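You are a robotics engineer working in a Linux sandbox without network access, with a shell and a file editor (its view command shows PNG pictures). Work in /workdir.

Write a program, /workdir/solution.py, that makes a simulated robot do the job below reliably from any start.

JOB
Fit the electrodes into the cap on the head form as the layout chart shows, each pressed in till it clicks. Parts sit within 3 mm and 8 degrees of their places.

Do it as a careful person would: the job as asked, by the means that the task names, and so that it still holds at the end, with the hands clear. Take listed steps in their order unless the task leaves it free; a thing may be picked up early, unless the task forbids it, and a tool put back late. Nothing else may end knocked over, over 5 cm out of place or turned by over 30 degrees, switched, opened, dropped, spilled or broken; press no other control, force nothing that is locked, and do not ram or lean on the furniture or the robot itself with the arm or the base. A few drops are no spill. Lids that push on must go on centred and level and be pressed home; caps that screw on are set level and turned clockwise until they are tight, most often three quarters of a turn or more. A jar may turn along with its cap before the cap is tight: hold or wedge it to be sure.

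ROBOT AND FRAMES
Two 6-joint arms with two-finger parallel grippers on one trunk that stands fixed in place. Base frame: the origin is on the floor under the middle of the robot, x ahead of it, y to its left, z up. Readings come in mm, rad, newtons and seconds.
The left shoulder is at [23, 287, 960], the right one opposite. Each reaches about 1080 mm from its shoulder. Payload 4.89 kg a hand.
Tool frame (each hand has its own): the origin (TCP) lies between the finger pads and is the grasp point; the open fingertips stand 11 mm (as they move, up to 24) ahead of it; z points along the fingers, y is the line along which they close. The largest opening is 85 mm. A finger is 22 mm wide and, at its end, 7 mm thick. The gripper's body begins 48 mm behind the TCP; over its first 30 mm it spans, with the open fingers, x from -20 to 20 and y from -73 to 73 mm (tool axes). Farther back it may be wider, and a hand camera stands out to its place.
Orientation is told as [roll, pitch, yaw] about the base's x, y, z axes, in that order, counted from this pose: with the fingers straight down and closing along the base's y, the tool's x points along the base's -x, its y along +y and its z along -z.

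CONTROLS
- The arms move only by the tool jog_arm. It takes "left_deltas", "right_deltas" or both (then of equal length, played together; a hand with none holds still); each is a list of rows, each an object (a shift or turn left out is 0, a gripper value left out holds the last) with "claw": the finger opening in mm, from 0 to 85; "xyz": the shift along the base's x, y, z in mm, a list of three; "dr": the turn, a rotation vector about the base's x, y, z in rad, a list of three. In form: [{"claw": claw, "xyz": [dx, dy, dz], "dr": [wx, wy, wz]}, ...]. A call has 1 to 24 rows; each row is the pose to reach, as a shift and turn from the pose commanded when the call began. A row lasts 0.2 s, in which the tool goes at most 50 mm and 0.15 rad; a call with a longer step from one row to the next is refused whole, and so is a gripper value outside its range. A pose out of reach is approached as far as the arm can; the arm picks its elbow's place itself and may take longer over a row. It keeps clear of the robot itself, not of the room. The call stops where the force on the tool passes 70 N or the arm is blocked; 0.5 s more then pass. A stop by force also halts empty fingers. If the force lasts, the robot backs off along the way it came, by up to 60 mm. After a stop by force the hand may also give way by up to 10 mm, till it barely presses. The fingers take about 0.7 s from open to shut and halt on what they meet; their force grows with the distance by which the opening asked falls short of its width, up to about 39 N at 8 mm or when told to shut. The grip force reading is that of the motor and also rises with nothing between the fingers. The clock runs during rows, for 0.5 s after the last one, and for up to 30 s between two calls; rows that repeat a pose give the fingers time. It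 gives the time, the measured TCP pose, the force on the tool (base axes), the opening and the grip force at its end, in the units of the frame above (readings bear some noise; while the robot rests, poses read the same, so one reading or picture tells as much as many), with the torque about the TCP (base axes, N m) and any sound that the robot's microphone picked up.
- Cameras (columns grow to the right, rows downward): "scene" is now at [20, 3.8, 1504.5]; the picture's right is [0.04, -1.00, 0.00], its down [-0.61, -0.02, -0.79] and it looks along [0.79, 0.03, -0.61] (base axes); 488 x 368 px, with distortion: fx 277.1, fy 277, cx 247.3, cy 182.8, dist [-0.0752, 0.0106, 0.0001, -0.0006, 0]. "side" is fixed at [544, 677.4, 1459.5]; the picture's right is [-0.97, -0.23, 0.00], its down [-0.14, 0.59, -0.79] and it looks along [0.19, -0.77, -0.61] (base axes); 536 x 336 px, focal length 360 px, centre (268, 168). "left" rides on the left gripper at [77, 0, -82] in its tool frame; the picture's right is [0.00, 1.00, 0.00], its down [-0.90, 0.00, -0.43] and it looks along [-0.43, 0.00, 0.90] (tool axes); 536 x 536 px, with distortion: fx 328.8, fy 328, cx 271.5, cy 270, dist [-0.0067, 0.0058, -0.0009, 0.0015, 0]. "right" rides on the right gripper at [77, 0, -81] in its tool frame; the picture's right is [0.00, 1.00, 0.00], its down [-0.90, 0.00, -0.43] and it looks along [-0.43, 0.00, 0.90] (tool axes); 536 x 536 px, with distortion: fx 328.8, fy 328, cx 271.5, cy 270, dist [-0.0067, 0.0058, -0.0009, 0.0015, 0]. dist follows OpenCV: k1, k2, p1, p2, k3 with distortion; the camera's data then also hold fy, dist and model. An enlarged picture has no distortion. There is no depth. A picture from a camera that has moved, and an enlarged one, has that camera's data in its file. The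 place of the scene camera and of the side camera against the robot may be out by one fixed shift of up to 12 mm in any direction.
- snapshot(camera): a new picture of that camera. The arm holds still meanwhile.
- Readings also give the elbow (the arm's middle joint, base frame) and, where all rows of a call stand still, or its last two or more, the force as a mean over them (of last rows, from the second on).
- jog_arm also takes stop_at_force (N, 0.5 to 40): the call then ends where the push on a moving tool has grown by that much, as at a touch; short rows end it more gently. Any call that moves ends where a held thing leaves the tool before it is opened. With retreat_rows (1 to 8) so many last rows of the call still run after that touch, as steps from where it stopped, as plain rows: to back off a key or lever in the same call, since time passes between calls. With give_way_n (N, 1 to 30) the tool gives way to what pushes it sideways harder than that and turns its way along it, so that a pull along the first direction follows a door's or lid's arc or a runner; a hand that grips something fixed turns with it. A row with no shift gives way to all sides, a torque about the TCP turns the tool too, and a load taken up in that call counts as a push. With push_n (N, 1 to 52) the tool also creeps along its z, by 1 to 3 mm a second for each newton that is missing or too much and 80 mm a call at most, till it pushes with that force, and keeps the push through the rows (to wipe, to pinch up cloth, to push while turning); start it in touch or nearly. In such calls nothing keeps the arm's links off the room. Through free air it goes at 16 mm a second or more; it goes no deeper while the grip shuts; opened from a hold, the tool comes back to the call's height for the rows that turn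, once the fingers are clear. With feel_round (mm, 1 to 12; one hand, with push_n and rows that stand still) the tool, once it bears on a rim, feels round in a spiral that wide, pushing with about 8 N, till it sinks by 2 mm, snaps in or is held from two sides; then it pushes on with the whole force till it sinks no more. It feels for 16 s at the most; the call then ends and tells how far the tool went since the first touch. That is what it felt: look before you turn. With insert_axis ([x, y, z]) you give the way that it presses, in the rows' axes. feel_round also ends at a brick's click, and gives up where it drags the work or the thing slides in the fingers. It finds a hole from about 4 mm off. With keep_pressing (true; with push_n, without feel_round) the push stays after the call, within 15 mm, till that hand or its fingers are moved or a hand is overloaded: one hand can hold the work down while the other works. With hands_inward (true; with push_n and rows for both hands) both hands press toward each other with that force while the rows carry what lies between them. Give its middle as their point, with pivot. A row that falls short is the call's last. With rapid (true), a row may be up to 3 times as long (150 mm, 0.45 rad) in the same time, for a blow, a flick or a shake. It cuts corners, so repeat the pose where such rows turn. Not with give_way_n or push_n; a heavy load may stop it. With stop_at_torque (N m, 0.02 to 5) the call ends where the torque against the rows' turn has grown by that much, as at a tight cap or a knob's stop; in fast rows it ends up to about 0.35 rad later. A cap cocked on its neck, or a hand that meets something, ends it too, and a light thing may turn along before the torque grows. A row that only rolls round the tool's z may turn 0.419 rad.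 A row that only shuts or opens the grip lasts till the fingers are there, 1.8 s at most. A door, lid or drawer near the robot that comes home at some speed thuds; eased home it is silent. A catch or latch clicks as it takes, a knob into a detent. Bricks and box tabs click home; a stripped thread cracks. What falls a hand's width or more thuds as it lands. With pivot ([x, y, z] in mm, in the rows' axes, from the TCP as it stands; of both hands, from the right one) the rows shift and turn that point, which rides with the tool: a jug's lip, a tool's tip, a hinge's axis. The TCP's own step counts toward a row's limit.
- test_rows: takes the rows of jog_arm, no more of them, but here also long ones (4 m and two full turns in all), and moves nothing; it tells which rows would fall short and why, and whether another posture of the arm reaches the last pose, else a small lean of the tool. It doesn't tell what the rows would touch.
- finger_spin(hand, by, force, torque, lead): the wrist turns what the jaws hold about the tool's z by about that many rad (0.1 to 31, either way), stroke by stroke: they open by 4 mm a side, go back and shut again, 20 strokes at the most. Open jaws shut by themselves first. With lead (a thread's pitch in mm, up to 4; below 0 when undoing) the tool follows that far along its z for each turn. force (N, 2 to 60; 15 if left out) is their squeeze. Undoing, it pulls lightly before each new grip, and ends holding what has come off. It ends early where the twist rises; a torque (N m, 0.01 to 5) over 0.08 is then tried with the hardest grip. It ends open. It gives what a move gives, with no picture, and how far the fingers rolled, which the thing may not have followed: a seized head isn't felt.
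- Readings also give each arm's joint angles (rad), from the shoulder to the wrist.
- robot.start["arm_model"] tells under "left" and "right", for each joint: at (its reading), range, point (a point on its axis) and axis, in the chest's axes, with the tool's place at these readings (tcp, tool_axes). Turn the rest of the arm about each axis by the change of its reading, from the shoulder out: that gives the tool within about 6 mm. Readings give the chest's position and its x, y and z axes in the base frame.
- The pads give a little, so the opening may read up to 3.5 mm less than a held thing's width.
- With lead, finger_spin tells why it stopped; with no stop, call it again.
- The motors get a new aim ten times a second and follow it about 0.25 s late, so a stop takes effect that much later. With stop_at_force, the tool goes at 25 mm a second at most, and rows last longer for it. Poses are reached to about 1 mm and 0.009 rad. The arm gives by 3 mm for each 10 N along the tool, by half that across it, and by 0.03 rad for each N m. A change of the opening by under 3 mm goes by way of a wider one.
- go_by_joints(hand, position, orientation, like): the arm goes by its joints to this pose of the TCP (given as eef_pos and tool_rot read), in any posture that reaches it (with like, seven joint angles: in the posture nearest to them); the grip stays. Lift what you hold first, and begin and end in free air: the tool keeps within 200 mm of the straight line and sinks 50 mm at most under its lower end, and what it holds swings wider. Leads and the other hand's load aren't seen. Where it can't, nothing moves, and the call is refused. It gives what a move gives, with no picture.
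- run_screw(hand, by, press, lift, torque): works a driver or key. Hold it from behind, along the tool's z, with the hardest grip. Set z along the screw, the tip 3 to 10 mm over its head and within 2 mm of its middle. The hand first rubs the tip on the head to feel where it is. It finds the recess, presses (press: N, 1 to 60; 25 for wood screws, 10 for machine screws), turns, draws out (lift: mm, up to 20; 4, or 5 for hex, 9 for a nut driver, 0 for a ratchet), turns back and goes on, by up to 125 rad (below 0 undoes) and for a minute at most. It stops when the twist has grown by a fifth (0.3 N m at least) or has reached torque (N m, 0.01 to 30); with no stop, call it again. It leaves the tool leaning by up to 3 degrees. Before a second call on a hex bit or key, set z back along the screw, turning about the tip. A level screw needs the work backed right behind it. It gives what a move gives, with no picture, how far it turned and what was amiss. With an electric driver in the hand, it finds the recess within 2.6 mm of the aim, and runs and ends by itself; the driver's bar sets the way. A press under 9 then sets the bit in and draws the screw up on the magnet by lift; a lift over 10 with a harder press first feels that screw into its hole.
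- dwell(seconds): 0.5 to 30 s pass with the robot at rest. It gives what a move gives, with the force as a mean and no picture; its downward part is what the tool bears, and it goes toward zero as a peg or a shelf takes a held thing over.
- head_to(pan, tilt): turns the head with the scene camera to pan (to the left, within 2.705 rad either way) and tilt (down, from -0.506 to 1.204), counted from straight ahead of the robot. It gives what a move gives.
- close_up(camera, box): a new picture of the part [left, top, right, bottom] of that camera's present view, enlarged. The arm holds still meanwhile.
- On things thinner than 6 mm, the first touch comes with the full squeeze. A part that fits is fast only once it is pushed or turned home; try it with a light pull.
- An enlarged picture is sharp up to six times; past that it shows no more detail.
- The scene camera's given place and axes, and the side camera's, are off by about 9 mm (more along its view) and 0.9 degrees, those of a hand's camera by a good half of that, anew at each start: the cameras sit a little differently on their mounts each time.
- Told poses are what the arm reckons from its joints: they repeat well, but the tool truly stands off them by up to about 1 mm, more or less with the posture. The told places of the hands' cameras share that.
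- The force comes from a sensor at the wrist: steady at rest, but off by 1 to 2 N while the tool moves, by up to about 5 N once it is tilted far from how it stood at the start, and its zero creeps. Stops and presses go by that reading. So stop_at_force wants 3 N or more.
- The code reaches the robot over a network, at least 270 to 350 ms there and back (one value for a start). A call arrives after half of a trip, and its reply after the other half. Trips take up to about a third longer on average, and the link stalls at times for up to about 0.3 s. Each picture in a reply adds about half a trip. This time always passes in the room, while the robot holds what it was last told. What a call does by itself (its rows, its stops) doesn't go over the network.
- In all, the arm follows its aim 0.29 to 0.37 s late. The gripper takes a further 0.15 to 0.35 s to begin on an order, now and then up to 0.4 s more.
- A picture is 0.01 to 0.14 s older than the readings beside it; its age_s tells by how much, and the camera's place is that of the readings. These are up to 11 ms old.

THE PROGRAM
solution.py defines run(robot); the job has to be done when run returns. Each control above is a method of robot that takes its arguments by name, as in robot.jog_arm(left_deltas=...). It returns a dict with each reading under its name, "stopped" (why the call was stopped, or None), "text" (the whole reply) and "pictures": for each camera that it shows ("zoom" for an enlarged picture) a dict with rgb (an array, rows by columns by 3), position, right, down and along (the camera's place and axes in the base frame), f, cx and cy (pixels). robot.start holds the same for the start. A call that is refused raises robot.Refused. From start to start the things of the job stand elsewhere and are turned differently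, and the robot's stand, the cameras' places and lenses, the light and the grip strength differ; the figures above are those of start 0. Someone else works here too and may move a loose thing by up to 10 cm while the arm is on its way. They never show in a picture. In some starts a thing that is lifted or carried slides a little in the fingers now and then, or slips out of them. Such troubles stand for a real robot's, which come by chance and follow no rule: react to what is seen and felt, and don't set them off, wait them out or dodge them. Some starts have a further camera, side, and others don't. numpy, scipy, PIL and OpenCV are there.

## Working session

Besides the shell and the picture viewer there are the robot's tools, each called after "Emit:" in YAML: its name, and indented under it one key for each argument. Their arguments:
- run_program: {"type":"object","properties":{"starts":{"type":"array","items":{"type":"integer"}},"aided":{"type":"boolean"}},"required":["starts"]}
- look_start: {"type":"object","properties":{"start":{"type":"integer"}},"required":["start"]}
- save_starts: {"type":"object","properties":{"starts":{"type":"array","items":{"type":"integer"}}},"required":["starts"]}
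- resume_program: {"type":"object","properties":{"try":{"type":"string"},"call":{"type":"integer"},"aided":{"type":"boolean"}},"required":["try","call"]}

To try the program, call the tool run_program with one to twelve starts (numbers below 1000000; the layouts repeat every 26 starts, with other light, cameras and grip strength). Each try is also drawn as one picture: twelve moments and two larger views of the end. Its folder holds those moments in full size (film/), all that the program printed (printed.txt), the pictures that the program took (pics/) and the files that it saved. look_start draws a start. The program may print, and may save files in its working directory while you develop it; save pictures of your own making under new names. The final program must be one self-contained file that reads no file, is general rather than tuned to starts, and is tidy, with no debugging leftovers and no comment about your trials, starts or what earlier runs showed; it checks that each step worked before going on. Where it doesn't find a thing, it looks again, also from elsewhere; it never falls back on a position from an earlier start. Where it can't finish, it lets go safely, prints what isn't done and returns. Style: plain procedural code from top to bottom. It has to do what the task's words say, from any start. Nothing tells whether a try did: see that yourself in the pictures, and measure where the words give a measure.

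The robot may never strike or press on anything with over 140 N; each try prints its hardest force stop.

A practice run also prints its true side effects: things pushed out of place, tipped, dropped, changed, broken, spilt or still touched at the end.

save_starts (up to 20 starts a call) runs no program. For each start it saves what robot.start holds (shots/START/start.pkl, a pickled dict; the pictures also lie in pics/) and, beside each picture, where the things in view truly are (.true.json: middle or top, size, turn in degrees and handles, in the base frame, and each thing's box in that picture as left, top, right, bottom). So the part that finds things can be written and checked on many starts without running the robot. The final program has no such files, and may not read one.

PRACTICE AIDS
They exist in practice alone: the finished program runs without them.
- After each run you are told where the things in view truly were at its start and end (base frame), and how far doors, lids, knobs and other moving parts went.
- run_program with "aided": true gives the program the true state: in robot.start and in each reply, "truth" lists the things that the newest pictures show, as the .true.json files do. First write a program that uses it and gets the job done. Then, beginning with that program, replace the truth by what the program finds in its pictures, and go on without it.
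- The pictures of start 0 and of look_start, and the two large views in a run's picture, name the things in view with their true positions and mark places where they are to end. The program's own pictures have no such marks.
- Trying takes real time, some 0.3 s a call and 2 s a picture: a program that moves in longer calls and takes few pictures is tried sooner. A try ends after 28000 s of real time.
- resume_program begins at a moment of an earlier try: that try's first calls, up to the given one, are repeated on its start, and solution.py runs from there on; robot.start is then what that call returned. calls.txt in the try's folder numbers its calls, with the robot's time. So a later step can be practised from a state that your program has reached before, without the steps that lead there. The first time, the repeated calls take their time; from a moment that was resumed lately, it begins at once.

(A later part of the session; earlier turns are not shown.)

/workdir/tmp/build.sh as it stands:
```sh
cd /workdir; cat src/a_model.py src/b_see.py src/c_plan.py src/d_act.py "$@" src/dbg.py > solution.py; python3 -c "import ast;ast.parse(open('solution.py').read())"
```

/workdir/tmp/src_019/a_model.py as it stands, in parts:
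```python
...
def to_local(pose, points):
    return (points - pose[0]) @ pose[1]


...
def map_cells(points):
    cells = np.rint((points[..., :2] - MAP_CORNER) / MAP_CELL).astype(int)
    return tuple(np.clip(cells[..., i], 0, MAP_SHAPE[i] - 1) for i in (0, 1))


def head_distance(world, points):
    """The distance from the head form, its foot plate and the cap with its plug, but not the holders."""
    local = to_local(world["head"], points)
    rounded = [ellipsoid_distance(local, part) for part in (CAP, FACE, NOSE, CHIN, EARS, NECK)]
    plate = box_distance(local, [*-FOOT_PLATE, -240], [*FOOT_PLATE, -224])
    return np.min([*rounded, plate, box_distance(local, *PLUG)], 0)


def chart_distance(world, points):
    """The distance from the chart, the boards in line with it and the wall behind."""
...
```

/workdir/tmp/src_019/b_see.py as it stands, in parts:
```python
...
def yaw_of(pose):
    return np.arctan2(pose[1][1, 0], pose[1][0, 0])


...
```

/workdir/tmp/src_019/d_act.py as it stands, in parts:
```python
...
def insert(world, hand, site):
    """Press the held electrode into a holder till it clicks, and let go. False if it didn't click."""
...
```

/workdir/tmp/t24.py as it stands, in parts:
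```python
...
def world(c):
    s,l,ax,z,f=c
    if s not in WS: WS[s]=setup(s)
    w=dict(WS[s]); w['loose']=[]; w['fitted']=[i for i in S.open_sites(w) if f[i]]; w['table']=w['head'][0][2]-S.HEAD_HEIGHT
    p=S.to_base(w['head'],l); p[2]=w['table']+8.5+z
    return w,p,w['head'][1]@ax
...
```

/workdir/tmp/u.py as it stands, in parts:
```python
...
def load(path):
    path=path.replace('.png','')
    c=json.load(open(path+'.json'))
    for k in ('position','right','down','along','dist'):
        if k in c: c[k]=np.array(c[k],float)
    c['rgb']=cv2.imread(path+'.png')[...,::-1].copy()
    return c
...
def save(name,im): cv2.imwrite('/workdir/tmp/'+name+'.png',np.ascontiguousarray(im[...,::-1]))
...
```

```bash
cd /workdir && ls runs/019_start62/pics | grep png | sed -n 1,400p | tr '\n' ' '; cat tmp/pics.py
```

```text
000_left.png 000_right.png 000_scene.png 000_side.png 006_scene.png 007_zoom.png 008_scene.png 009_zoom.png 012_right.png 013_zoom.png 017_zoom.png 023_zoom.png 027_zoom.png 031_zoom.png 034_zoom.png 038_left.png 039_zoom.png 044_zoom.png 047_zoom.png 051_zoom.png 054_zoom.png 058_zoom.png 065_right.png 066_zoom.png 068_right.png 071_right.png 073_right.png 075_right.png 078_right.png 080_right.png 082_right.png 085_right.png 087_right.png 089_right.png 093_right.png 095_right.png 098_right.png 100_right.png 104_right.png 108_left.png 110_left.png 111_zoom.png 116_zoom.png 125_left.png 126_zoom.png 128_zoom.png 136_zoom.png 149_left.png 150_zoom.png 152_zoom.png 159_zoom.png 176_right.png 178_right.png 179_zoom.png 181_zoom.png 185_zoom.png 205_right.png 206_zoom.png 208_zoom.png 213_zoom.png 232_left.png 233_zoom.png 235_zoom.png 242_zoom.png 257_left.png 258_zoom.png 260_zoom.png 262_zoom.png 283_left.png 284_zoom.png 286_zoom.png 290_zoom.png 300_right.png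 303_right.png 307_right.png 309_right.png 311_right.png 313_right.png 315_right.png 317_right.png 319_right.png 321_right.png 323_right.png 326_right.png 328_right.png 330_right.png 333_left.png 336_right.png 341_left.png 345_right.png 348_left.png 351_left.png 356_right.png 358_right.png 362_left.png 367_right.png 372_left.png 375_right.png 378_left.png 380_left.png 383_right.png 386_left.png 388_left.png 392_right.png 395_right.png 396_zoom.png 400_zoom.png 409_right.png 412_right.png 414_right.png 418_left.png 422_right.png 426_right.png 429_right.png 431_right.png 433_right.png 435_right.png 437_right.png 439_right.png 441_right.png 443_right.png 445_right.png 447_right.png 450_right.png 452_right.png 454_right.png 457_left.png 460_right.png 464_left.png 468_right.png 472_left.png 475_left.png 479_right.png 481_right.png 485_left.png 490_right.png 495_left.png 498_right.png 501_left.png 503_left.png 506_right.png 509_left.png 511_left.png 514_right.png 517_right.png 518_zoom.png 520_zoom.png 522_zoom.png 539_right.png 540_zoom.png 542_zoom.png 546_zoom.png 565_right.png 566_zoom.png 569_zoom.png 576_zoom.png 587_right.png 588_zoom.png 590_zoom.png 596_zoom.png 610_right.png 611_zoom.png 614_zoom.png 621_zoom.png 634_right.png 635_zoom.png 637_zoom.png 643_zoom.png 656_right.png 657_zoom.png 660_zoom.png 666_zoom.png 683_left.png 684_zoom.png 686_zoom.png 692_zoom.png 705_left.png 706_zoom.png 709_zoom.png 715_zoom.png 731_right.png 734_right.png 737_right.png 739_right.png 741_right.png 743_right.png 745_right.png 747_right.png 749_right.png 751_right.png 753_right.png 755_right.png 757_right.png 759_right.png 761_right.png 765_left.png 768_right.png 772_left.png 776_right.png 779_left.png 782_left.png 786_right.png 788_right.png 790_right.png 794_left.png 800_right.png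 804_left.png 807_right.png 810_left.png 812_left.png 815_right.png 818_left.png 821_right.png import sys; sys.path.insert(0,'tmp')
from u import *
d=sys.argv[1]; ims=[]
fs={int(os.path.basename(f).split('_')[0]):f for f in glob.glob(f'runs/{d}/pics/*.png')}
for a in sys.argv[2:]:
    lo,hi=map(int,(a+'-'+a).split('-')[:2])
    for k in sorted(fs):
        if lo<=k<=hi:
            c=load(fs[k]); ims.append(lab(cv2.resize(c['rgb'],(300,300),interpolation=cv2.INTER_AREA),k)); print(k,c['position'],end='; ')
save('a',mont(ims,min(6,len(ims))))
```

```bash
cd /workdir && cat > solution.py <<'E'
def run(robot):
    s = robot.start
    print({k: s.get(k) for k in ("clock", "left_eef_pos", "left_tool_rot", "left_force", "left_grip_width", "left_gripper_force", "stopped", "heard")})
    r = robot.snapshot(camera="left")
    r = robot.snapshot(camera="scene")
E
python3 tmp/pics.py 019_start62 283-303
```

```text
283 [895.8 209.6 938.5]; 284 [895.7 209.7 938.5]; 286 [895.9 331.7 909.8]; 290 [880.2  75.1 836. ]; 300 [ 616.1 -214.2 1049.8]; 303 [ 883.2   50.9 1049.4]; 
```

Emit:
resume_program:
  try: "019_start62"
  call: 252
  aided: true

```text
start 62: the program ran to its end; ended at 595 s after 2 calls; force stops 0; side effects: cap electrode c4 is still touched; picture: runs/022_start62/film.png
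truly, at the start (base frame, mm): cap electrode middle [761.0, 58.0, 734.0], turned -68.0 degrees; cap electrode middle [687.0, -292.0, 734.0], turned 180.0 degrees; cap electrode middle [712.0, 3.0, 734.0], turned 0.0 degrees; cap electrode middle [661.0, -17.0, 734.0], turned -161.0 degrees; cap electrode middle [708.0, -197.0, 734.0], turned 20.0 degrees; cap electrode middle [860.0, -39.0, 734.0], turned 159.0 degrees; cap electrode middle [659.0, -74.0, 734.0], turned -84.0 degrees; cap electrode middle [920.0, 149.0, 734.0], turned -77.0 degrees; cap electrode middle [916.0, 204.0, 734.0], turned -179.0 degrees; cap electrode middle [678.0, -159.0, 728.0], turned 134.0 degrees; cap electrode middle [768.0, 108.0, 734.0], turned -61.0 degrees
truly, at the end (base frame, mm): cap electrode middle [761.0, 58.0, 734.0], turned -68.0 degrees; cap electrode middle [687.0, -292.0, 734.0], turned 180.0 degrees; cap electrode middle [712.0, 3.0, 734.0], turned 0.0 degrees; cap electrode middle [661.0, -17.0, 734.0], turned -161.0 degrees; cap electrode middle [708.0, -197.0, 734.0], turned 20.0 degrees; cap electrode middle [659.0, -74.0, 734.0], turned -84.0 degrees; cap electrode middle [823.0, -61.0, 928.0], turned -86.0 degrees; cap electrode middle [889.0, 193.0, 784.0], turned 0.0 degrees; cap electrode middle [574.0, -129.0, 729.0], turned 115.0 degrees; cap electrode middle [847.0, -87.0, 923.0], turned 45.0 degrees; white mailer right inner wall middle [1056.0, 307.0, 721.0], turned to 0.0 degrees (shut 90.0, open 0.0); white mailer right wall top middle [1076.0, 327.0, 721.0], turned to 0.0 degrees (shut 90.0, open 0.0); white mailer right outer wall middle [1096.0, 348.0, 721.0], turned to -0.0 degrees (shut 90.0, open 0.0); white mailer right front ear middle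 [1046.0, 406.0, 721.0], turned to -0.0 degrees (shut 90.0, open 0.0); white mailer right back ear middle [1155.0, 298.0, 721.0], turned to 0.0 degrees (shut 90.0, open 0.0); white mailer middle [1173.0, 425.0, 721.0], turned -135.0 degrees
truly, parts that move: white mailer right inner wall turns from 90 (shut) to 0 (open) degrees: 0 at the start, 0 to 0 on the way, 0 at the end; white mailer right outer wall turns from 90 (shut) to 0 (open) degrees: -0 at the start, -0 to -0 on the way, -0 at the end; white mailer right back ear turns from 90 (shut) to 0 (open) degrees: 0 at the start, 0 to 0 on the way, 0 at the end; white mailer right front ear turns from 90 (shut) to 0 (open) degrees: -0 at the start, -0 to -0 on the way, -0 at the end; white mailer right lid wing turns from 90 (shut) to 0 (open) degrees: 0 at the start, 0 to 0 on the way, 0 at the end; electrode box catch turns from 0 (shut) to 90 (open) degrees: 0 at the start, 0 to 0 on the way, 0 at the end; electrode box lid turns from 0 (shut) to 105 (open) degrees: -0 at the start, -0 to -0 on the way, -0 at the end; white mailer front wall turns from 90 (shut) to 0 (open) degrees: 0 at the start, 0 to 0 on the way, 0 at the end
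{'clock': 593.9, 'left_eef_pos': [885.2, 181.4, 803.6], 'left_tool_rot': [-0.2, -0.52, 1.686], 'left_force': [1.1, 0.8, -0.8], 'left_grip_width': 17.3, 'left_gripper_force': 27.4, 'stopped': None, 'heard': None}
```

View /workdir/tmp/a.png

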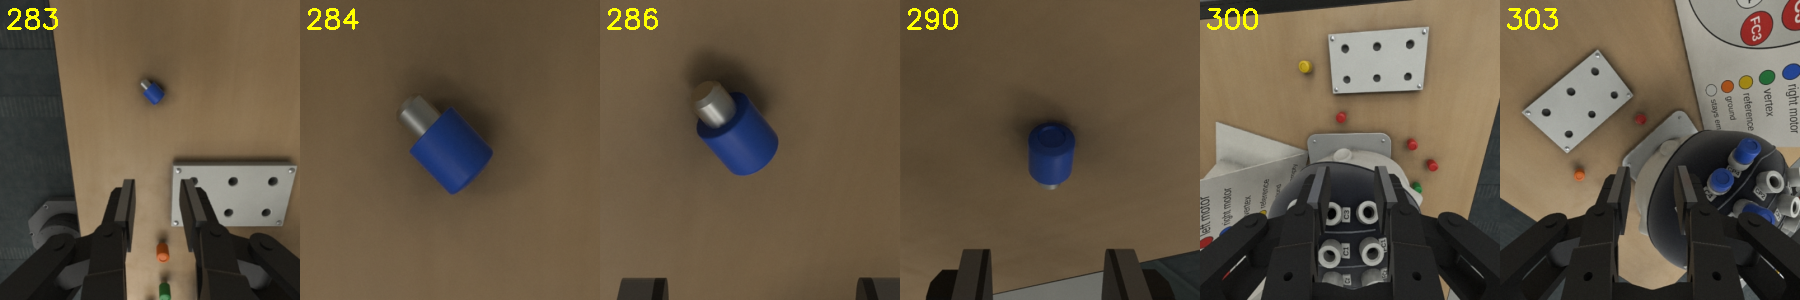

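```bash
cd /workdir && cat > solution.py <<'E'
def run(robot):
    s = robot.start
    print({k: s.get(k) for k in ("clock", "left_eef_pos", "left_tool_rot", "left_force", "left_grip_width", "left_gripper_force", "stopped", "heard")})
    print(s["text"][:700])
    r = robot.snapshot(camera="left")
    r = robot.snapshot(camera="scene")
E
```

```text
(no output)
```

Emit:
resume_program:
  try: "019_start62"
  call: 253
  aided: true

```text
start 62: the program ran to its end; ended at 602 s after 2 calls; force stops 0; side effects: cap electrode c4 is still touched; picture: runs/023_start62/film.png
truly, at the start (base frame, mm): cap electrode middle [761.0, 58.0, 734.0], turned -68.0 degrees; cap electrode middle [687.0, -292.0, 734.0], turned 180.0 degrees; cap electrode middle [712.0, 3.0, 734.0], turned 0.0 degrees; cap electrode middle [661.0, -17.0, 734.0], turned -161.0 degrees; cap electrode middle [708.0, -197.0, 734.0], turned 20.0 degrees; cap electrode middle [860.0, -39.0, 734.0], turned 159.0 degrees; cap electrode middle [659.0, -74.0, 734.0], turned -84.0 degrees; cap electrode middle [920.0, 149.0, 734.0], turned -77.0 degrees; cap electrode middle [916.0, 204.0, 734.0], turned -179.0 degrees; cap electrode middle [678.0, -159.0, 728.0], turned 134.0 degrees; cap electrode middle [768.0, 108.0, 734.0], turned -61.0 degrees
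truly, at the end (base frame, mm): cap electrode middle [761.0, 58.0, 734.0], turned -68.0 degrees; cap electrode middle [687.0, -292.0, 734.0], turned 180.0 degrees; cap electrode middle [712.0, 3.0, 734.0], turned 0.0 degrees; cap electrode middle [661.0, -17.0, 734.0], turned -161.0 degrees; cap electrode middle [708.0, -197.0, 734.0], turned 20.0 degrees; cap electrode middle [860.0, -39.0, 734.0], turned 159.0 degrees; cap electrode middle [659.0, -74.0, 734.0], turned -84.0 degrees; cap electrode middle [823.0, -61.0, 928.0], turned -86.0 degrees; cap electrode middle [675.0, 78.0, 919.0], turned -110.0 degrees; cap electrode middle [574.0, -129.0, 729.0], turned 115.0 degrees; cap electrode middle [847.0, -87.0, 923.0], turned 45.0 degrees
truly, parts that move: white mailer right inner wall turns from 90 (shut) to 0 (open) degrees: 0 at the start, 0 to 0 on the way, 0 at the end; white mailer right wall top turns from 90 (shut) to 0 (open) degrees: 0 at the start, 0 to 0 on the way, 0 at the end; white mailer right outer wall turns from 90 (shut) to 0 (open) degrees: -0 at the start, -0 to -0 on the way, -0 at the end; white mailer right front ear turns from 90 (shut) to 0 (open) degrees: -0 at the start, -0 to -0 on the way, -0 at the end; white mailer right back ear turns from 90 (shut) to 0 (open) degrees: 0 at the start, 0 to 0 on the way, 0 at the end; white mailer right lid wing turns from 90 (shut) to 0 (open) degrees: 0 at the start, 0 to 0 on the way, 0 at the end
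{'clock': 600.7, 'left_eef_pos': [672.8, 73.7, 941.0], 'left_tool_rot': [0.204, 0.084, -0.813], 'left_force': [0.7, 0.3, -1.0], 'left_grip_width': 17.3, 'left_gripper_force': 27.4, 'stopped': None, 'heard': None}
clock: 600.7
left_eef_pos: [672.8, 73.7, 941.0]
left_tool_rot: [0.204, 0.084, -0.813]
left_force: [0.7, 0.3, -1.0]
left_wrist_torque: [-0.03, 0.06, -0.01]
left_grip_width: 17.3
left_gripper_force: 27.4
left_joint angles: [0.398, 0.576, 0.0, 1.361, 1.943, 1.791, -0.422]
left_elbow: [270.0, 324.1, 1317.0]
right_eef_pos: [417.2, -533.6, 1197.9]
right_tool_rot: [-0.002, -0.007, 0.002]
right_force: [0.0, 0.6, 0.1]
right_wrist_torque: [-0.08, 0.0, 0.01]
right_grip_width: 29.5
right_gripper_force: 0.0
right_joint angles: [-0.675, -0.326, 0.0, 1.7, 1.381, 1.569, -0.677]
right_elbow: [-41.8, -329.1, 1363.2]
left joints allow a turn about the tool's z of: [2.618, -3.491]
chest position: [0.1, -0.1, 96
```

Emit:
resume_program:
  try: "019_start62"
  call: 254
  aided: true

```text
start 62: the program ran to its end; ended at 604 s after 2 calls; force stops 0; side effects: cap electrode c4 on the floor; picture: runs/024_start62/film.png
truly, at the start (base frame, mm): cap electrode middle [761.0, 58.0, 734.0], turned -68.0 degrees; cap electrode middle [687.0, -292.0, 734.0], turned 180.0 degrees; cap electrode middle [712.0, 3.0, 734.0], turned 0.0 degrees; cap electrode middle [661.0, -17.0, 734.0], turned -161.0 degrees; cap electrode middle [708.0, -197.0, 734.0], turned 20.0 degrees; cap electrode middle [860.0, -39.0, 734.0], turned 159.0 degrees; cap electrode middle [659.0, -74.0, 734.0], turned -84.0 degrees; cap electrode middle [920.0, 149.0, 734.0], turned -77.0 degrees; cap electrode middle [916.0, 204.0, 734.0], turned -179.0 degrees; cap electrode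 middle [678.0, -159.0, 728.0], turned 134.0 degrees; cap electrode middle [768.0, 108.0, 734.0], turned -61.0 degrees
truly, at the end (base frame, mm): cap electrode middle [761.0, 58.0, 734.0], turned -68.0 degrees; cap electrode middle [687.0, -292.0, 734.0], turned 180.0 degrees; cap electrode middle [712.0, 3.0, 734.0], turned 0.0 degrees; cap electrode middle [661.0, -17.0, 734.0], turned -161.0 degrees; cap electrode middle [708.0, -197.0, 734.0], turned 20.0 degrees; cap electrode middle [860.0, -39.0, 734.0], turned 159.0 degrees; cap electrode middle [659.0, -74.0, 734.0], turned -84.0 degrees; cap electrode middle [823.0, -61.0, 928.0], turned -86.0 degrees; cap electrode middle [532.0, 366.0, 9.0], turned -125.0 degrees; cap electrode middle [574.0, -129.0, 729.0], turned 115.0 degrees; cap electrode middle [847.0, -87.0, 923.0], turned 45.0 degrees
truly, parts that move: white mailer right inner wall turns from 90 (shut) to 0 (open) degrees: 0 at the start, 0 to 0 on the way, 0 at the end; white mailer right wall top turns from 90 (shut) to 0 (open) degrees: 0 at the start, 0 to 0 on the way, 0 at the end; white mailer right outer wall turns from 90 (shut) to 0 (open) degrees: -0 at the start, -0 to -0 on the way, -0 at the end; white mailer right front ear turns from 90 (shut) to 0 (open) degrees: -0 at the start, -0 to -0 on the way, -0 at the end; white mailer right back ear turns from 90 (shut) to 0 (open) degrees: 0 at the start, 0 to 0 on the way, 0 at the end; white mailer right lid wing turns from 90 (shut) to 0 (open) degrees: 0 at the start, 0 to 0 on the way, 0 at the end
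{'clock': 602.7, 'left_eef_pos': [672.8, 73.7, 941.4], 'left_tool_rot': [0.204, 0.082, -0.812], 'left_force': [0.5, 0.2, -0.4], 'left_grip_width': 29.5, 'left_gripper_force': 0.0, 'stopped': None, 'heard': 'thud, thud, thud, thud'}
clock: 602.7
left_eef_pos: [672.8, 73.7, 941.4]
left_tool_rot: [0.204, 0.082, -0.812]
left_force: [0.5, 0.2, -0.4]
left_mean force: [0.42, 0.17, -0.51]
left_wrist_torque: [-0.03, 0.05, -0.02]
left_grip_width: 29.5
left_gripper_force: 0.0
left_joint angles: [0.398, 0.574, 0.0, 1.361, 1.944, 1.791, -0.422]
left_elbow: [270.0, 323.9, 1317.0]
right_eef_pos: [417.1, -533.6, 1197.9]
right_tool_rot: [-0.002, -0.007, 0.002]
right_force: [0.1, 0.6, 0.1]
right_mean force: [0.19, 0.42, 0.31]
right_wrist_torque: [-0.09, 0.02, 0.01]
right_grip_width: 29.5
right_gripper_force: 0.0
right_joint angles: [-0.675, -0.326, 0.0, 1.7, 1.381, 1.569, -0.677]
right_elbow: [-42.0, -329.0, 1363.0]
left joints allow a
```

```bash
cd /workdir && cp tmp/final_019.py solution.py; cat src/dbg.py; grep -n "note(" src/*.py | cut -c1-190; ls runs/*/notes.txt | wc -l; ls runs/020_start62
```

```text
# ---- development only
import pickle, time, traceback
LOG, NOTES = [], []
def note(*a):
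    f=lambda x: np.array2string(np.asarray(x),precision=2,suppress_small=True,separator=',') if isinstance(x,(np.ndarray,float,np.floating)) else str(x)
    NOTES.append('%d '%len(LOG)+' '.join(f(x) for x in a))
class Recorder:
    def __init__(s,r): s.r=r; s.start=r.start; s.Refused=r.Refused; s.world=None
    def __getattr__(s,name):
        def f(**kw):
            r=getattr(s.r,name)(**kw)
            e={k:v for k,v in r.items() if k!='pictures'}; e['call']=name; e['args']=kw
            e['pics']={c:{**p,'rgb':None} for c,p in r.get('pictures',{}).items()}
            if s.world: e['world']=pickle.dumps({k:v for k,v in s.world.items() if k not in('robot','reading','wide','free','room')})
            LOG.append(e)
            if r.get('stopped') or r.get('heard') or 'out of reach' in r['text'] or 'leant' in r['text']: note('   >>',name,r.get('stopped'),r.get('heard'),[l for l in r['text'].split('\n') if 'out of reach' in l or 'leant' in l])
            return r
        return f
_run,_new=run,new_world
def new_world(robot):
    robot.world=_new(robot); return robot.world
def run(robot):
    rec=Recorder(robot); t=time.time(); c=time.process_time()
    try: _run(rec)
    except Exception:
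        note(traceback.format_exc()); raise
    finally:
        note('real',time.time()-t,'cpu',time.process_time()-c)
        pickle.dump(LOG,open('log.pkl','wb')); open('notes.txt','w').write('\n'.join(NOTES)+'\n')
        if rec.world: pickle.dump({k:v for k,v in rec.world.items() if k not in('robot','wide')},open('world.pkl','wb'))
src/b_see.py:317:            note("scene head", score, head[0], yaw_of(head))
src/b_see.py:350:        note("calib", hand, share, head[0], yaw_of(head))
src/b_see.py:369:    note("mount", hand, result.x[:3], result.x[3:6] * 100, result.x[6:], np.sqrt(np.mean(result.fun ** 2)))
src/b_see.py:456:            note("chart", score, world["chart"][0], to_local(world["head"], world["chart"][0]))
src/b_see.py:475:                note("chart", score, world["chart"][0], to_local(world["head"], world["chart"][0]), len(world["layout"]))
src/b_see.py:549:    note("search", to_local(world["head"], target)[:2], len(world["unseen"]), "".join(sorted(one["colour"][0] for one in world["loose"])))
src/b_see.py:621:    note("standing", error, centre, pin_evidence(seen, centre, axis))
src/b_see.py:630:    note("anyhow", error, centre - world["table"] * UP, axis, [round(float(pin_evidence(seen, centre, axis)), 2) for seen in sightings])
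src/b_see.py:652:    note("slide", upper, -lower)
src/d_act.py:20:        note("press", distance, push, norm(load + push * direction))
src/d_act.py:97:    note("before", seen and outline_errors(seen, one["centre"], one["axis"])[::8])
src/d_act.py:109:        note("gripped", world["reading"][f"{hand}_grip_width"], force_on(world, hand), to_local(tool, one["centre"]) - grip["centre"])
src/d_act.py:174:        note("feel", world["reading"]["text"].split("head pan")[-1])
src/d_act.py:176:    note("short", (read_pose(world["reading"], hand)[0] - position) @ normal, world["clicks"] - clicks)
src/d_act.py:198:            note("LOST")
src/d_act.py:217:    note("PLAN", one and one["colour"], plan and (plan["hand"], round(np.degrees(np.arctan2(plan["grip"]["axis"][0], -plan["grip"]["axis"][2]))), plan["grip"]["opening"], ro
src/d_act.py:248:        note("check", NAMES[site], sample(view["masks"][world["layout"][site]], spots).mean())
src/dbg.py:6:def note(*a):
src/dbg.py:18:            if r.get('stopped') or r.get('heard') or 'out of reach' in r['text'] or 'leant' in r['text']: note('   >>',name,r.get('stopped'),r.get('heard'),[l for l in r['text'
src/dbg.py:28:        note(traceback.format_exc()); raise
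src/dbg.py:30:        note('real',time.time()-t,'cpu',time.process_time()-c)
52
calls.txt
film
film.png
log.pkl
notes.txt
pics
printed.txt
solution.py
world.pkl
```

```bash
cd /workdir && cat tmp/calls.py; echo ----; cat tmp/sum.py; echo ----; cat tmp/t5.py; echo; ls runs | tr '\n' ' '; ls runs/*/log.pkl | tr '\n' ' '
```

```text
import sys; sys.path.insert(0,'tmp'); sys.path.insert(0,'.')
from u import *
import solution as S
np.set_printoptions(precision=1,suppress=True,linewidth=200)
L=pickle.load(open(glob.glob('runs/'+sys.argv[1]+'*')[0]+'/log.pkl','rb'))
for r in sys.argv[2:]:
  a,b=map(int,r.split('-'))
  for i in range(a,b+1):
    e=L[i-1]; A=e['args']
    if e['call']!='jog_arm': print(i,e['call'],A); continue
    h='left' if 'left_deltas' in A else 'right'; rows=A[h+'_deltas']; p,R=S.read_pose(e,h)
    print(i,h[0],len(rows),'d',np.array(rows[-1]['xyz'])@R,rows[0].get('claw',''),'pos',p,'F',np.array(e[h+'_force'])@R,'T',np.array(e[h+'_wrist_torque'])@R*100,e[h+'_grip_width'],e.get('heard') or '',e['stopped'] or '')
----
import sys,glob,re
for d in sorted(glob.glob('runs/'+sys.argv[1]+'*')):
    N=open(d+'/notes.txt').read().split('\n'); out=[]
    for l in N:
        m=re.match(r"(\d+) PLAN (\S+) (.*)",l)
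        if m:
            g=re.match(r"\('(.)\w+', (-?\d+), (\d+)\.0, ([\d.-]+), (.*)\)",m[3])
            out.append(f"{m[1]}:{m[2][0]}/"+(f"{g[1]}{g[2]}{'w' if g[3]=='40' else ''}>{g[5].strip(chr(39)) if g[5][0]!='[' else 'T'}" if g else 'NONE'))
        elif re.search('LOST|SCATT|leant|feel|Trace|Error|pop|thud|out of reach|stopped',l): out.append('\n     !! '+l[:170]+'\n    ')
        elif 'SKEW' in l: out.append('SKEW'+l.split()[-1])
        elif 'short' in l:
            v=l.split(); 
            if abs(float(v[2]))>1.5 or v[3]!='1': out.append(f'(short {v[2]} {v[3]})')
        elif 'slide' in l:
            v=l.split()
            if min(abs(float(v[2])),abs(float(v[3])))>0.7: out.append(f'(slide {v[2]} {v[3]})')
        elif 'gripped' in l:
            v=l.split()
            if not 16<float(v[2])<17.6: out.append(f'(grip {v[2]})')
    print(d[5:],' '.join(out),'|',N[-2][:40])
----
import sys; sys.path.insert(0,'tmp'); sys.path.insert(0,'.')
from u import *
import solution as S, time
np.set_printoptions(precision=1,suppress=True,linewidth=200)
D=pickle.load(open('tmp/layouts.pkl','rb')); W=pickle.load(open('runs/007_start17/world.pkl','rb')); D[17]['head']=W['head']; D[17]['chart']=W['chart']
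LAY={'Fz':'orange','FC4':'blue','FCz':'yellow','FC3':'red','C4':'blue','C2':'blue','Cz':'green','C1':'red','C3':'red','CP4':'blue','CP3':'red'}
def setup(s,seed=0):
    d=D[s]; st=pickle.load(open(f'shots/{s}/start.pkl','rb'))
    class R:
        start=st; rows=0
        def jog_arm(s,**k):
            s.rows+=len(k.get('left_deltas',k.get('right_deltas')))+4
            return {'stopped':None,'text':'','left_grip_width':29,'right_grip_width':29}
    w=S._new(R()); w['opening']={'left':29,'right':29}
    for h in S.SIDE: S.park(w,h)
    w['head']=h=d['head']; w['head_for']={'left':h,'right':h}
    w['chart']=d['chart'] if s not in(5,10) else (S.to_base(h,np.array([250,230,-93.])),S.chart_axes(S.yaw_of(h)))
    w['layout']={i:LAY.get(n) for i,n in enumerate(S.NAMES)}
    cells=np.moveaxis(np.indices(S.MAP_SHAPE),0,-1)*2.+S.MAP_CORNER; cells=np.dstack([cells,np.full(S.MAP_SHAPE,735.)]); q=S.to_local(h,cells)
    free=(q[...,0]>-250)&(q[...,0]<450)&(q[...,1]>-277)&(q[...,1]<420)&~((abs(q[...,0])<72)&(abs(abs(q[...,1])-182)<43))
    cols=list(LAY.values()); np.random.default_rng(seed+s).shuffle(cols)
    for t,c in zip(d['E'],cols):
        p=np.array(t['centre']); l=S.to_local(h,p)
        if abs(l[0])<88 and abs(l[1])<84 and abs(l[0])/88+abs(l[1])/84<1.9:
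            k=int(abs(l[1])-84>abs(l[0])-88); l[k]=np.sign(l[k])*(88,84)[k]; p=S.to_base(h,l)
        ax=S.UP if t['tilt']<45 else S.turn(np.random.default_rng(seed+s).uniform(0,7)*S.UP)@S.AHEAD
        p[2]=738 if t['tilt']<45 else 728.5
        w['loose'].append({'colour':c,'centre':p,'axis':ax}); free|=S.norm(cells[...,:2]-p[:2])<12
    w['free']=free; w['room']=np.maximum(S.distance_transform_edt(free)-.5,0)*2
    return w
def name(p):
    g=p['grip']; return f"{p['hand'][0]}{np.degrees(np.arctan2(g['axis'][0],-g['axis'][2])):.0f}{'w' if g['opening']>30 else ''}>{S.NAMES[p['site']] if 'site' in p else 'T'}"
def step(w,one=None):
        w['thorough']=False
        for o in w['loose']: o.setdefault('tries',0)
        one,hand,th=S.choose_next(w,[one] if one else w['loose']); w['thorough']=one['tries']>1
        rest=[o for o in w['loose'] if o is not one]
        ok=S.go_and_see(w,hand,one['centre'],(210,270,340,420)); eye=S.hand_camera(w,hand)[0]
        tag='' if ok else '!see'
        m=S.sight_margin(w,eye,one['centre'])[0]; sl=np.arccos(S.unit(eye-one['centre'])[2])
        if m<9 or sl>.5: tag+=f'(m{m:.0f} s{sl:.1f})'
        p=S.plan_move(w,one,th)
        if not p and one.get('tries',0)<2: one['tries']=one.get('tries',0)+1; return 'later'
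        if not p: w['loose']=rest; return f"NOPLAN{S.to_local(w['head'],one['centre'])[:2].round()}"+tag
        hand,grip,R=p['hand'],p['grip'],p['rotation']; pos=one['centre']-R@grip['centre']
        if not(S.take_turn(w,hand) and S.go_before(w,hand,pos,R)): tag+='!pick'
        w['pose'][hand]=(S.way_in(pos,R)[0],R); w['loose']=rest; w['held'][hand]=grip
        m=S.sight_margin(w,S.hand_camera(w,hand)[0],one['centre'])[0]
        if m<5: tag+=f'(pre{m:.0f})'
        c,ax=S.seat(w['head'],p['site']) if 'site' in p else p['rest']; n=ax if 'site' in p else None
        cs,Rs=S.approaches(w,hand,[grip],c,ax,p.get('site')); pos=c-Rs[0]@grip['centre']
        if not S.go_before(w,hand,pos,Rs[0],n): tag+='!bring'
        w['pose'][hand]=(S.way_in(pos,Rs[0],n)[0],Rs[0]); w['held'][hand]=None
        if 'site' in p: w['fitted'].append(p['site'])
        else: w['loose'].append({'colour':one['colour'],'centre':c,'axis':ax if grip['opening']<30 else S.turn(np.random.uniform(0,7)*S.UP)@one['axis']})
        return name(p)+(f"[{p['cost']:.0f}]" if p['cost']>4.5 else '')+tag
def dry(w):
    out=[]
    while w['loose'] and len(out)<20: out.append(step(w))
    return out
if __name__=='__main__':
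    for s in map(int,sys.argv[1:]):
        w=setup(s); t=time.time(); o=dry(w); print(s,' '.join(o),f'| {w["robot"].rows*.2:.0f}s cpu{time.time()-t:.0f}',flush=True)

002_start1 004_start0 005_start0 006_start0 007_start17 007_start4 007_start8 008_start0 008_start1 008_start3 009_start0 009_start1 009_start28 009_start30 009_start31 009_start32 009_start33 009_start34 010_start36 010_start38 010_start39 010_start41 010_start42 010_start47 011_start35 011_start37 011_start40 011_start43 011_start44 011_start45 011_start46 011_start51 011_start54 011_start58 012_start39 013_start17 014_start48 014_start49 014_start50 014_start53 014_start55 014_start56 014_start57 014_start59 014_start60 014_start84 015_start0 016_start0 016_start12 016_start24 016_start6 017_start6 018_start0 018_start1 018_start3 018_start6 019_start61 019_start62 019_start63 019_start64 019_start65 019_start66 019_start67 019_start68 019_start69 019_start70 019_start71 019_start72 020_start62 020_start69 021_start62 022_start62 023_start62 024_start62 runs/005_start0/log.pkl runs/006_start0/log.pkl runs/007_start17/log.pkl runs/007_start4/log.pkl runs/007_start8/log.pkl runs/008_start0/log.pkl runs/008_start1/log.pkl runs/008_start3/log.pkl runs/009_start0/log.pkl runs/009_start1/log.pkl runs/009_start28/log.pkl runs/009_start30/log.pkl runs/009_start31/log.pkl runs/009_start32/log.pkl runs/009_start33/log.pkl runs/009_start34/log.pkl runs/010_start36/log.pkl runs/010_start38/log.pkl runs/010_start39/log.pkl runs/010_start41/log.pkl runs/010_start42/log.pkl runs/010_start47/log.pkl runs/011_start35/log.pkl runs/011_start37/log.pkl runs/011_start40/log.pkl runs/011_start43/log.pkl runs/011_start44/log.pkl runs/011_start45/log.pkl runs/011_start46/log.pkl runs/011_start51/log.pkl runs/011_start54/log.pkl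 runs/011_start58/log.pkl runs/014_start48/log.pkl runs/014_start49/log.pkl runs/014_start50/log.pkl runs/014_start53/log.pkl runs/014_start55/log.pkl runs/014_start56/log.pkl runs/014_start57/log.pkl runs/014_start59/log.pkl runs/014_start60/log.pkl runs/014_start84/log.pkl runs/015_start0/log.pkl runs/016_start0/log.pkl runs/016_start12/log.pkl runs/016_start24/log.pkl runs/016_start6/log.pkl runs/017_start6/log.pkl runs/018_start0/log.pkl runs/018_start1/log.pkl runs/018_start3/log.pkl runs/018_start6/log.pkl runs/020_start62/log.pkl runs/020_start69/log.pkl 
```

```bash
cd /workdir && for d in runs/0{09,10,11,14,20}*; do n=$(grep -c LOST $d/notes.txt); s=$(grep slide $d/notes.txt | awk '{a=$3<0?-$3:$3; b=$4<0?-$4:$4; if ((a<b?a:b)>0.7) c++} END{print c+0}'); p=$(grep -c gripped $d/notes.txt); echo -n "${d#runs/}: picks $p lost $n slides $s; "; done; echo; grep -h -B3 -A1 LOST runs/0{09,10,11,14,20}*/notes.txt | cut -c1-170; python3 tmp/sum.py 020
```

```text
009_start0: picks 12 lost 0 slides 0; 009_start1: picks 11 lost 0 slides 0; 009_start28: picks 13 lost 1 slides 0; 009_start30: picks 11 lost 0 slides 0; 009_start31: picks 11 lost 0 slides 0; 009_start32: picks 11 lost 1 slides 0; 009_start33: picks 11 lost 0 slides 0; 009_start34: picks 11 lost 0 slides 0; 010_start36: picks 14 lost 1 slides 4; 010_start38: picks 12 lost 0 slides 2; 010_start39: picks 17 lost 1 slides 2; 010_start41: picks 13 lost 1 slides 3; 010_start42: picks 11 lost 0 slides 6; 010_start47: picks 14 lost 1 slides 4; 011_start35: picks 11 lost 0 slides 2; 011_start37: picks 11 lost 0 slides 3; 011_start40: picks 13 lost 1 slides 3; 011_start43: picks 15 lost 0 slides 5; 011_start44: picks 17 lost 1 slides 4; 011_start45: picks 13 lost 0 slides 1; 011_start46: picks 12 lost 0 slides 3; 011_start51: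 picks 11 lost 0 slides 2; 011_start54: picks 13 lost 0 slides 5; 011_start58: picks 21 lost 4 slides 3; 014_start48: picks 11 lost 0 slides 4; 014_start49: picks 11 lost 0 slides 6; 014_start50: picks 11 lost 0 slides 6; 014_start53: picks 11 lost 0 slides 4; 014_start55: picks 11 lost 0 slides 2; 014_start56: picks 11 lost 0 slides 2; 014_start57: picks 11 lost 0 slides 5; 014_start59: picks 11 lost 0 slides 5; 014_start60: picks 13 lost 0 slides 3; 014_start84: picks 11 lost 0 slides 3; 020_start62: picks 13 lost 0 slides 4; 020_start69: picks 14 lost 1 slides 1; 
220 gripped 16.8 [ 0.4, 1. ,-0.5] [ 0.06,-0.28,-0.36]
220 held [ 0.81, 0.92,-0.55, 7.42] 0.17 0.67
222    >> jog_arm stopped in row 10 (left hand): the held thing left the tool; the commanded pose is now the measured one thud []
222 LOST
226 rest yellow [0.87,0.89,0.45,0.45,0.64,1.3 ,1.34,1.11,1.02,1.03] [706.81,-27.69,728.36] [-0.77,-0.64, 0.  ]
--
235 gripped 16.8 [0.6,1.1,0.3] [-0.21, 0.15,-0.27]
235 held [-0.71, 0.01, 0.84, 4.82] 0.15 0.3
237    >> jog_arm stopped in row 12 (right hand): the held thing left the tool; the commanded pose is now the measured one thud []
237 LOST
238    >> jog_arm None thud, thud []
--
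347 PLAN blue ('left', 60, 29.0, 3.5, [575.0, -45.0, 739.0])
351 before [ 0.01,-0.31, 0.19,-0.12]
354 gripped 16.8 [-0.8, 0.1,-0.2] [-0.54,-1.4 , 0.75]
357 LOST
362 search [ -3.03,-60.9 ] 355 b
--
57 before [-0.22,-0.15, 0.1 ,-0.01]
60 gripped 16.7 [ 0.2,-0.6, 0.4] [-1.87, 0.2 , 0.46]
62    >> jog_arm stopped in row 14 (left hand): the held thing left the tool; the commanded pose is now the measured one thud []
62 LOST
65 search [-4.55,60.3 ] 380 bbo
--
164 PLAN blue ('left', 55, 29.0, 2.3, 'C4')
168 before [-0.1, 3.5, 0.7, 0.3]
171 gripped 16.8 [-0.3, 0.3, 0. ] [1.55,0.07,0.14]
172 LOST
176 standing 0.08 [918.71,101.42,738.53] 1.
--
206 before [-0.13,-0.19, 0.2 , 0.36]
209 gripped 16.8 [-1.2,-1.4, 1.2] [-1.02, 0.43, 0.38]
211    >> jog_arm stopped in row 16 (left hand): the held thing left the tool; the commanded pose is now the measured one thud []
211 LOST
217 standing 0.26 [ 770.68,-368.87, 738.43] 1.
--
267 before [-0.22,-0.46, 0.15, 0.35]
270 gripped 16.9 [-0.2, 0.2, 0.4] [-0.42, 1.25, 0.4 ]
272    >> jog_arm stopped in row 8 (right hand): the held thing left the tool; the commanded pose is now the measured one thud []
272 LOST
276 standing 0.1 [607.51, 90.18,738.69] 1.
--
234 before [-0.14,-0.07,-0.06,-0.07]
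237 gripped 16.8 [-1.9, 0.1, 1.5] [ 0.76, 1.36,-0.26]
239    >> jog_arm stopped in row 20 (left hand): the held thing left the tool; the commanded pose is now the measured one thud []
239 LOST
248 anyhow 0.17 [ 927.27,-202.67,   8.87] [-0.94,-0.34,-0.02] [0.76, 0.77]
--
82 PLAN blue ('left', 0, 29.0, 0.4, 'C4')
85 before [ 0.24,-0.15,-0.4 , 0.26]
88 gripped 16.8 [-0.7, 0. , 0.5] [ 0.9 ,-0.57, 0.3 ]
89 LOST
95 standing 0.03 [844.44,-23.93,737.89] 1.
--
138 PLAN red ('right', -30, 29.0, 1.2, 'CP3')
142 before [-0.14, 0.05, 0.26, 0.23]
145 gripped 16.8 [-0.6,-0.5,-0.8] [ 0.82, 0.54,-1.29]
146 LOST
150 standing 0.05 [ 826.92,-418.52, 737.89] 1.
--
152 before [ 0.33, 0.08,-0.35,-0.15]
155 gripped 16.8 [-0.2, 0. , 0.1] [0.43,0.45,0.06]
157    >> jog_arm stopped in row 9 (right hand): the held thing left the tool; the commanded pose is now the measured one None []
157 LOST
161 standing 0.81 [ 880.19,-334.74, 737.89] 1.
--
348 before [ 0.6 ,-0.28,-0.57, 0.53]
351 gripped 16.8 [-0.6, 0.2, 0.6] [ 0.48,-0.73, 0.01]
353    >> jog_arm stopped in row 13 (right hand): the held thing left the tool; the commanded pose is now the measured one thud []
353 LOST
357 standing 0.04 [594.33,-98.99,737.89] 1.
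--
275 before [ 0.08,-0.28,-0.19, 0.27]
278 gripped 16.8 [0.1,0. ,0.7] [ 1.48,-0.01, 0.32]
280    >> jog_arm stopped in row 9 (left hand): the held thing left the tool; the commanded pose is now the measured one None []
280 LOST
284 search [ -0.  ,-60.71] 377 boy
020_start62 88:b/l-45>CP4 (slide -1.81 -2.21) 113:b/l-30>C4 137:b/l-30>C2 164:b/r-120>T 172:g/r-30>Cz 196:r/r-15>CP3 218:r/r-30>C1 (slide -3.72 -0.79) 242:y/r0>FCz (slide -1.76 -2.33) (short 2.21 1) 264:r/r-30>C3 (slide -9.04 -2.12) 292:o/l0>Fz 314:r/l-30>FC3 340:b/r-120>T 367:b/l60>T 385:b/l-15>FC4 | 407 real 1105.36 cpu 109.61
020_start69 58:r/l0>T 79:r/l55>CP3 106:r/l-45>C3 130:r/l-30>C1 152:r/l0>T 175:r/l-30>FC3 199:g/l-30>Cz 222:b/l0>CP4 244:b/l0>C2 269:y/NONE 272:b/l0>C4 
     !! 280    >> jog_arm stopped in row 9 (left hand): the held thing left the tool; the commanded pose is now the measured one None []
     
     !! 280 LOST
     293:b/l60>T 314:b/l0>C4 (slide 1.55 1.31) 337:o/l0>Fz 360:b/l-30>FC4 385:y/NONE 454:y/NONE 459:y/NONE 466:y/NONE | 532 real 1381. cpu 127.24
```

```bash
cd /workdir && cat > tmp/t17.py <<'E'
import sys; sys.path.insert(0,'tmp'); sys.path.insert(0,'.')
from u import *
import solution as S
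np.set_printoptions(precision=1,suppress=True,linewidth=200)
W=pickle.load(open('runs/020_start69/world.pkl','rb'))
print(W['head'][0],np.degrees(S.yaw_of(W['head'])),W['chart'][0],np.degrees(S.yaw_of(W['chart'])),W['loose'])
for p in ([1029,192,738.],[676,295,728.5]): print(S.to_local(W['head'],np.array(p)), S.head_distance(W,np.array(p)), S.chart_distance(W,np.array(p)))
im=np.dstack([W['free']*200]*3).astype(np.uint8)
def px(p): c=S.map_cells(np.array(p)); return int(c[1]),int(c[0])
cv2.circle(im,px(W['head'][0]),38,(255,0,0),1); cv2.circle(im,px([1029,192,0]),4,(255,255,0),-1); cv2.circle(im,px([676,295,0]),4,(0,0,255),-1)
im=im[::-1,::-1]; save('a',np.ascontiguousarray(im))
E
sh tmp/build.sh; python3 tmp/t17.py; python3 tmp/pics.py 019_start69 0-0 >/dev/null; cp tmp/a.png tmp/b.png; python3 tmp/t17.py >/dev/null; ls runs/019_start69/pics | grep png | tr '\n' ' ' | cut -c1-2600; cat runs/019_start69/printed.txt
```

```text
[815.7 281.  951.1] 44.9621098838309 [811.3 667.7 859.7] 38.92728290263897 [{'colour': 'yellow', 'centre': array([1028.1,  194.9,  736.2]), 'axis': array([0., 0., 1.])}]
[  88.  -213.7 -213.1] 137.27058060797296 235.99387598492225
[ -89.   108.6 -222.6] 32.41457534159436 232.22374230131348
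000_left.png 000_right.png 000_scene.png 000_side.png 006_scene.png 007_zoom.png 008_scene.png 009_zoom.png 014_right.png 015_zoom.png 019_zoom.png 022_zoom.png 026_zoom.png 030_zoom.png 034_zoom.png 040_left.png 041_zoom.png 045_zoom.png 051_zoom.png 053_zoom.png 057_zoom.png 060_zoom.png 062_left.png 063_zoom.png 066_left.png 068_left.png 071_left.png 074_left.png 075_zoom.png 080_zoom.png 099_left.png 100_zoom.png 104_zoom.png 113_zoom.png 131_left.png 132_zoom.png 136_zoom.png 143_zoom.png 158_left.png 159_zoom.png 161_zoom.png 168_zoom.png 182_left.png 183_zoom.png 188_zoom.png 206_left.png 207_zoom.png 211_zoom.png 217_zoom.png 228_left.png 229_zoom.png 232_zoom.png 239_zoom.png 252_left.png 253_zoom.png 256_zoom.png 263_zoom.png 274_left.png 275_zoom.png 277_zoom.png 284_zoom.png 299_left.png 300_zoom.png 302_left.png 303_zoom.png 306_zoom.png 313_zoom.png 324_left.png 325_zoom.png 327_zoom.png 334_zoom.png 349_left.png 350_zoom.png 355_zoom.png 364_left.png 366_left.png 368_left.png 369_zoom.png 372_zoom.png 377_zoom.png 382_left.png 383_zoom.png 386_zoom.png 388_left.png 390_left.png 392_left.png 394_left.png 396_left.png 398_left.png 400_left.png 402_left.png 405_left.png 407_left.png 410_left.png 412_left.png 417_right.png 419_right.png 423_left.png 425_left.png 429_right.png 432_left.png 435_left.png 437_left.png 440_right.png 443_left.png 448_right.png 450_right.png 454_left.png 455_zoom.png 457_zoom.png 462_zoom.png 468_left.png 469_zoom.png 472_zoom.png 474_left.png 475_zoom.png 477_zoom.png 482_zoom.png 488_left.png 489_zoom.png 491_zoom.png 493_left.png 494_zoom.png 496_zoom.png 502_zoom.png 507_left.png 508_zoom.png 511_zoom.png 513_left.png 514_zoom.png 516_zoom.png 521_zoom.png 526_left.png 528_left.png 530_left.png 532_left.png 534_left.png 537_left.png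 539_left.png 541_left.png 543_left.png 545_left.png 547_left.png 549_left.png 551_left.png 553_left.png 555_left.png 557_left.png 559_left.png 561_left.png 563_left.png 567_right.png 572_left.png 575_left.png 579_right.png 582_left.png 584_left.png 587_right.png 590_left.png 
Not done: no yellow electrode is in FCz.
Not done: no blue electrode is in FC4.
```

View /workdir/tmp/a.png

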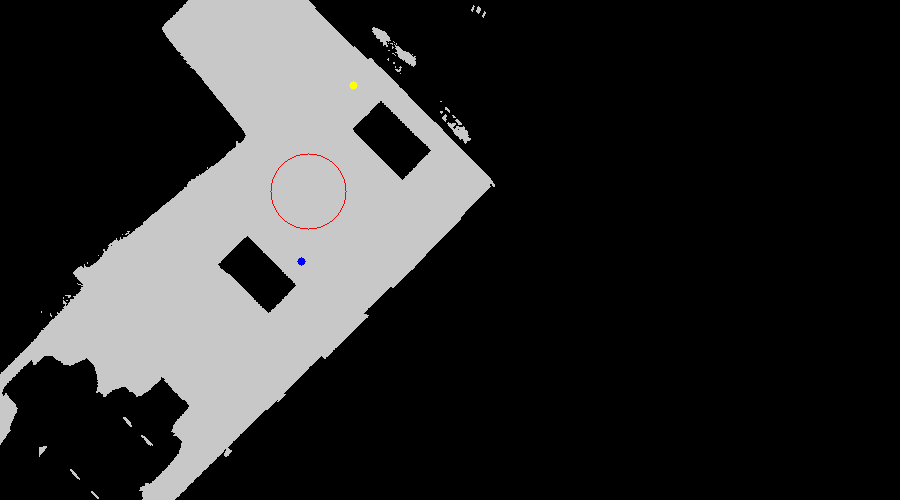

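View /workdir/runs/019_start69/film.png

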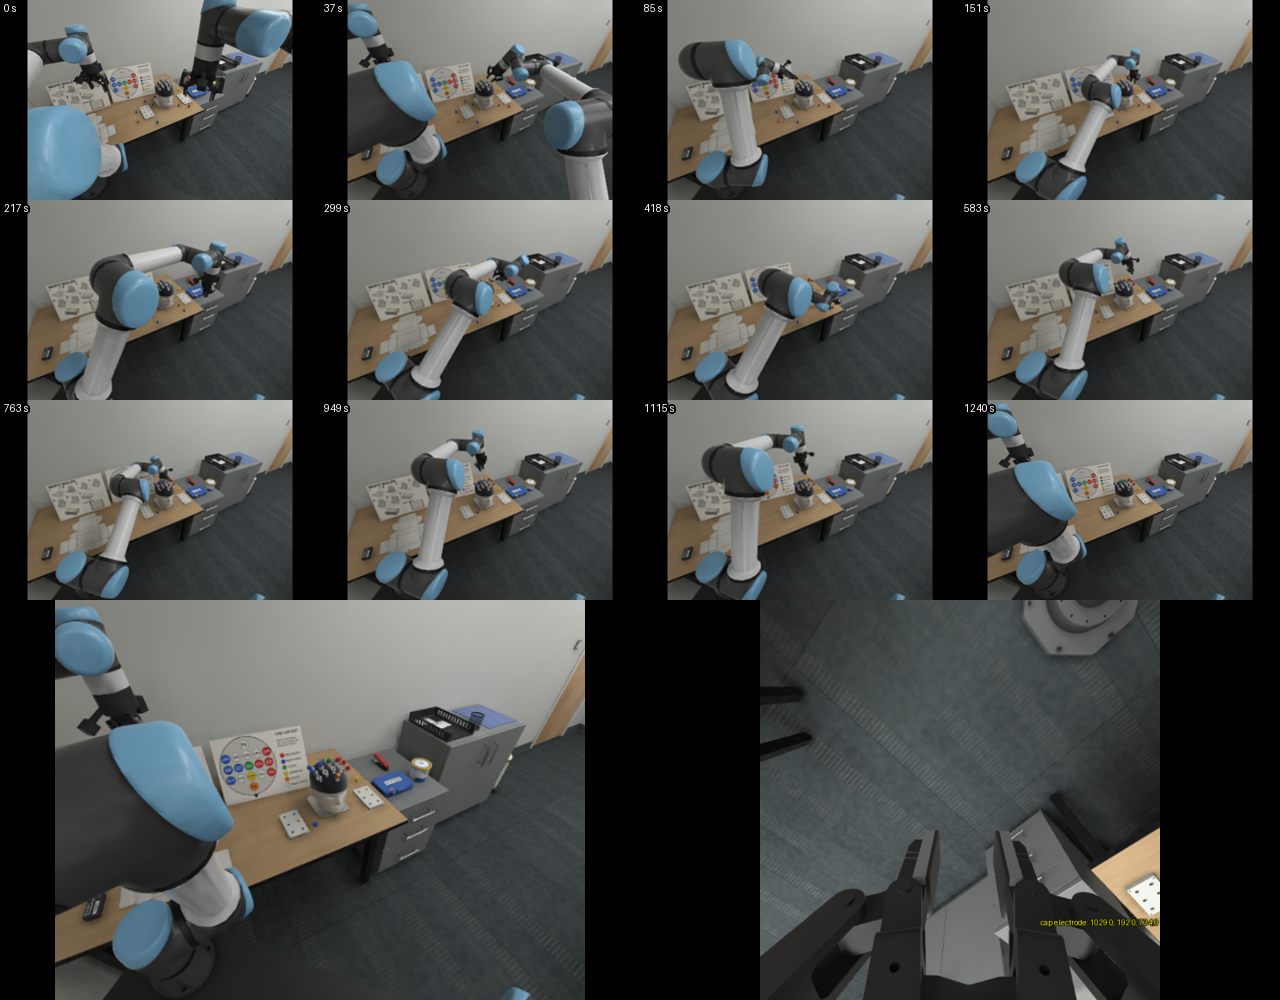

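```bash
cd /workdir && python3 tmp/pics.py 019_start69 349-388 454-482
```

```text
349 [853.1 386.9 945.8]; 350 [853.1 386.8 945.9]; 355 [828.5 519.1 847.9]; 364 [ 858.7   46.5 1016.4]; 366 [ 657.1  392.1 1049.4]; 368 [672.8 294.7 946. ]; 369 [672.8 294.7 946.1]; 372 [613.5 189.9 909. ]; 377 [612.2 168.8 835.5]; 382 [1001.9  149.  1001.3]; 383 [1001.9  149.  1001.4]; 386 [1028.9  275.8  929.4]; 388 [ 823.4  235.3 1156.4]; 454 [695.7 261.5 941.9]; 455 [695.7 261.5 941.8]; 457 [674.9 373.6 930.3]; 462 [610.9 169.5 835.6]; 468 [1007.8  231.2  941.2]; 469 [1007.8  231.2  941.3]; 472 [976.6 102.6 984.6]; 474 [648.5 317.2 943.8]; 475 [648.6 317.1 943.8]; 477 [724.7 202.8 984.6]; 482 [615.  168.3 836.2]; 
```

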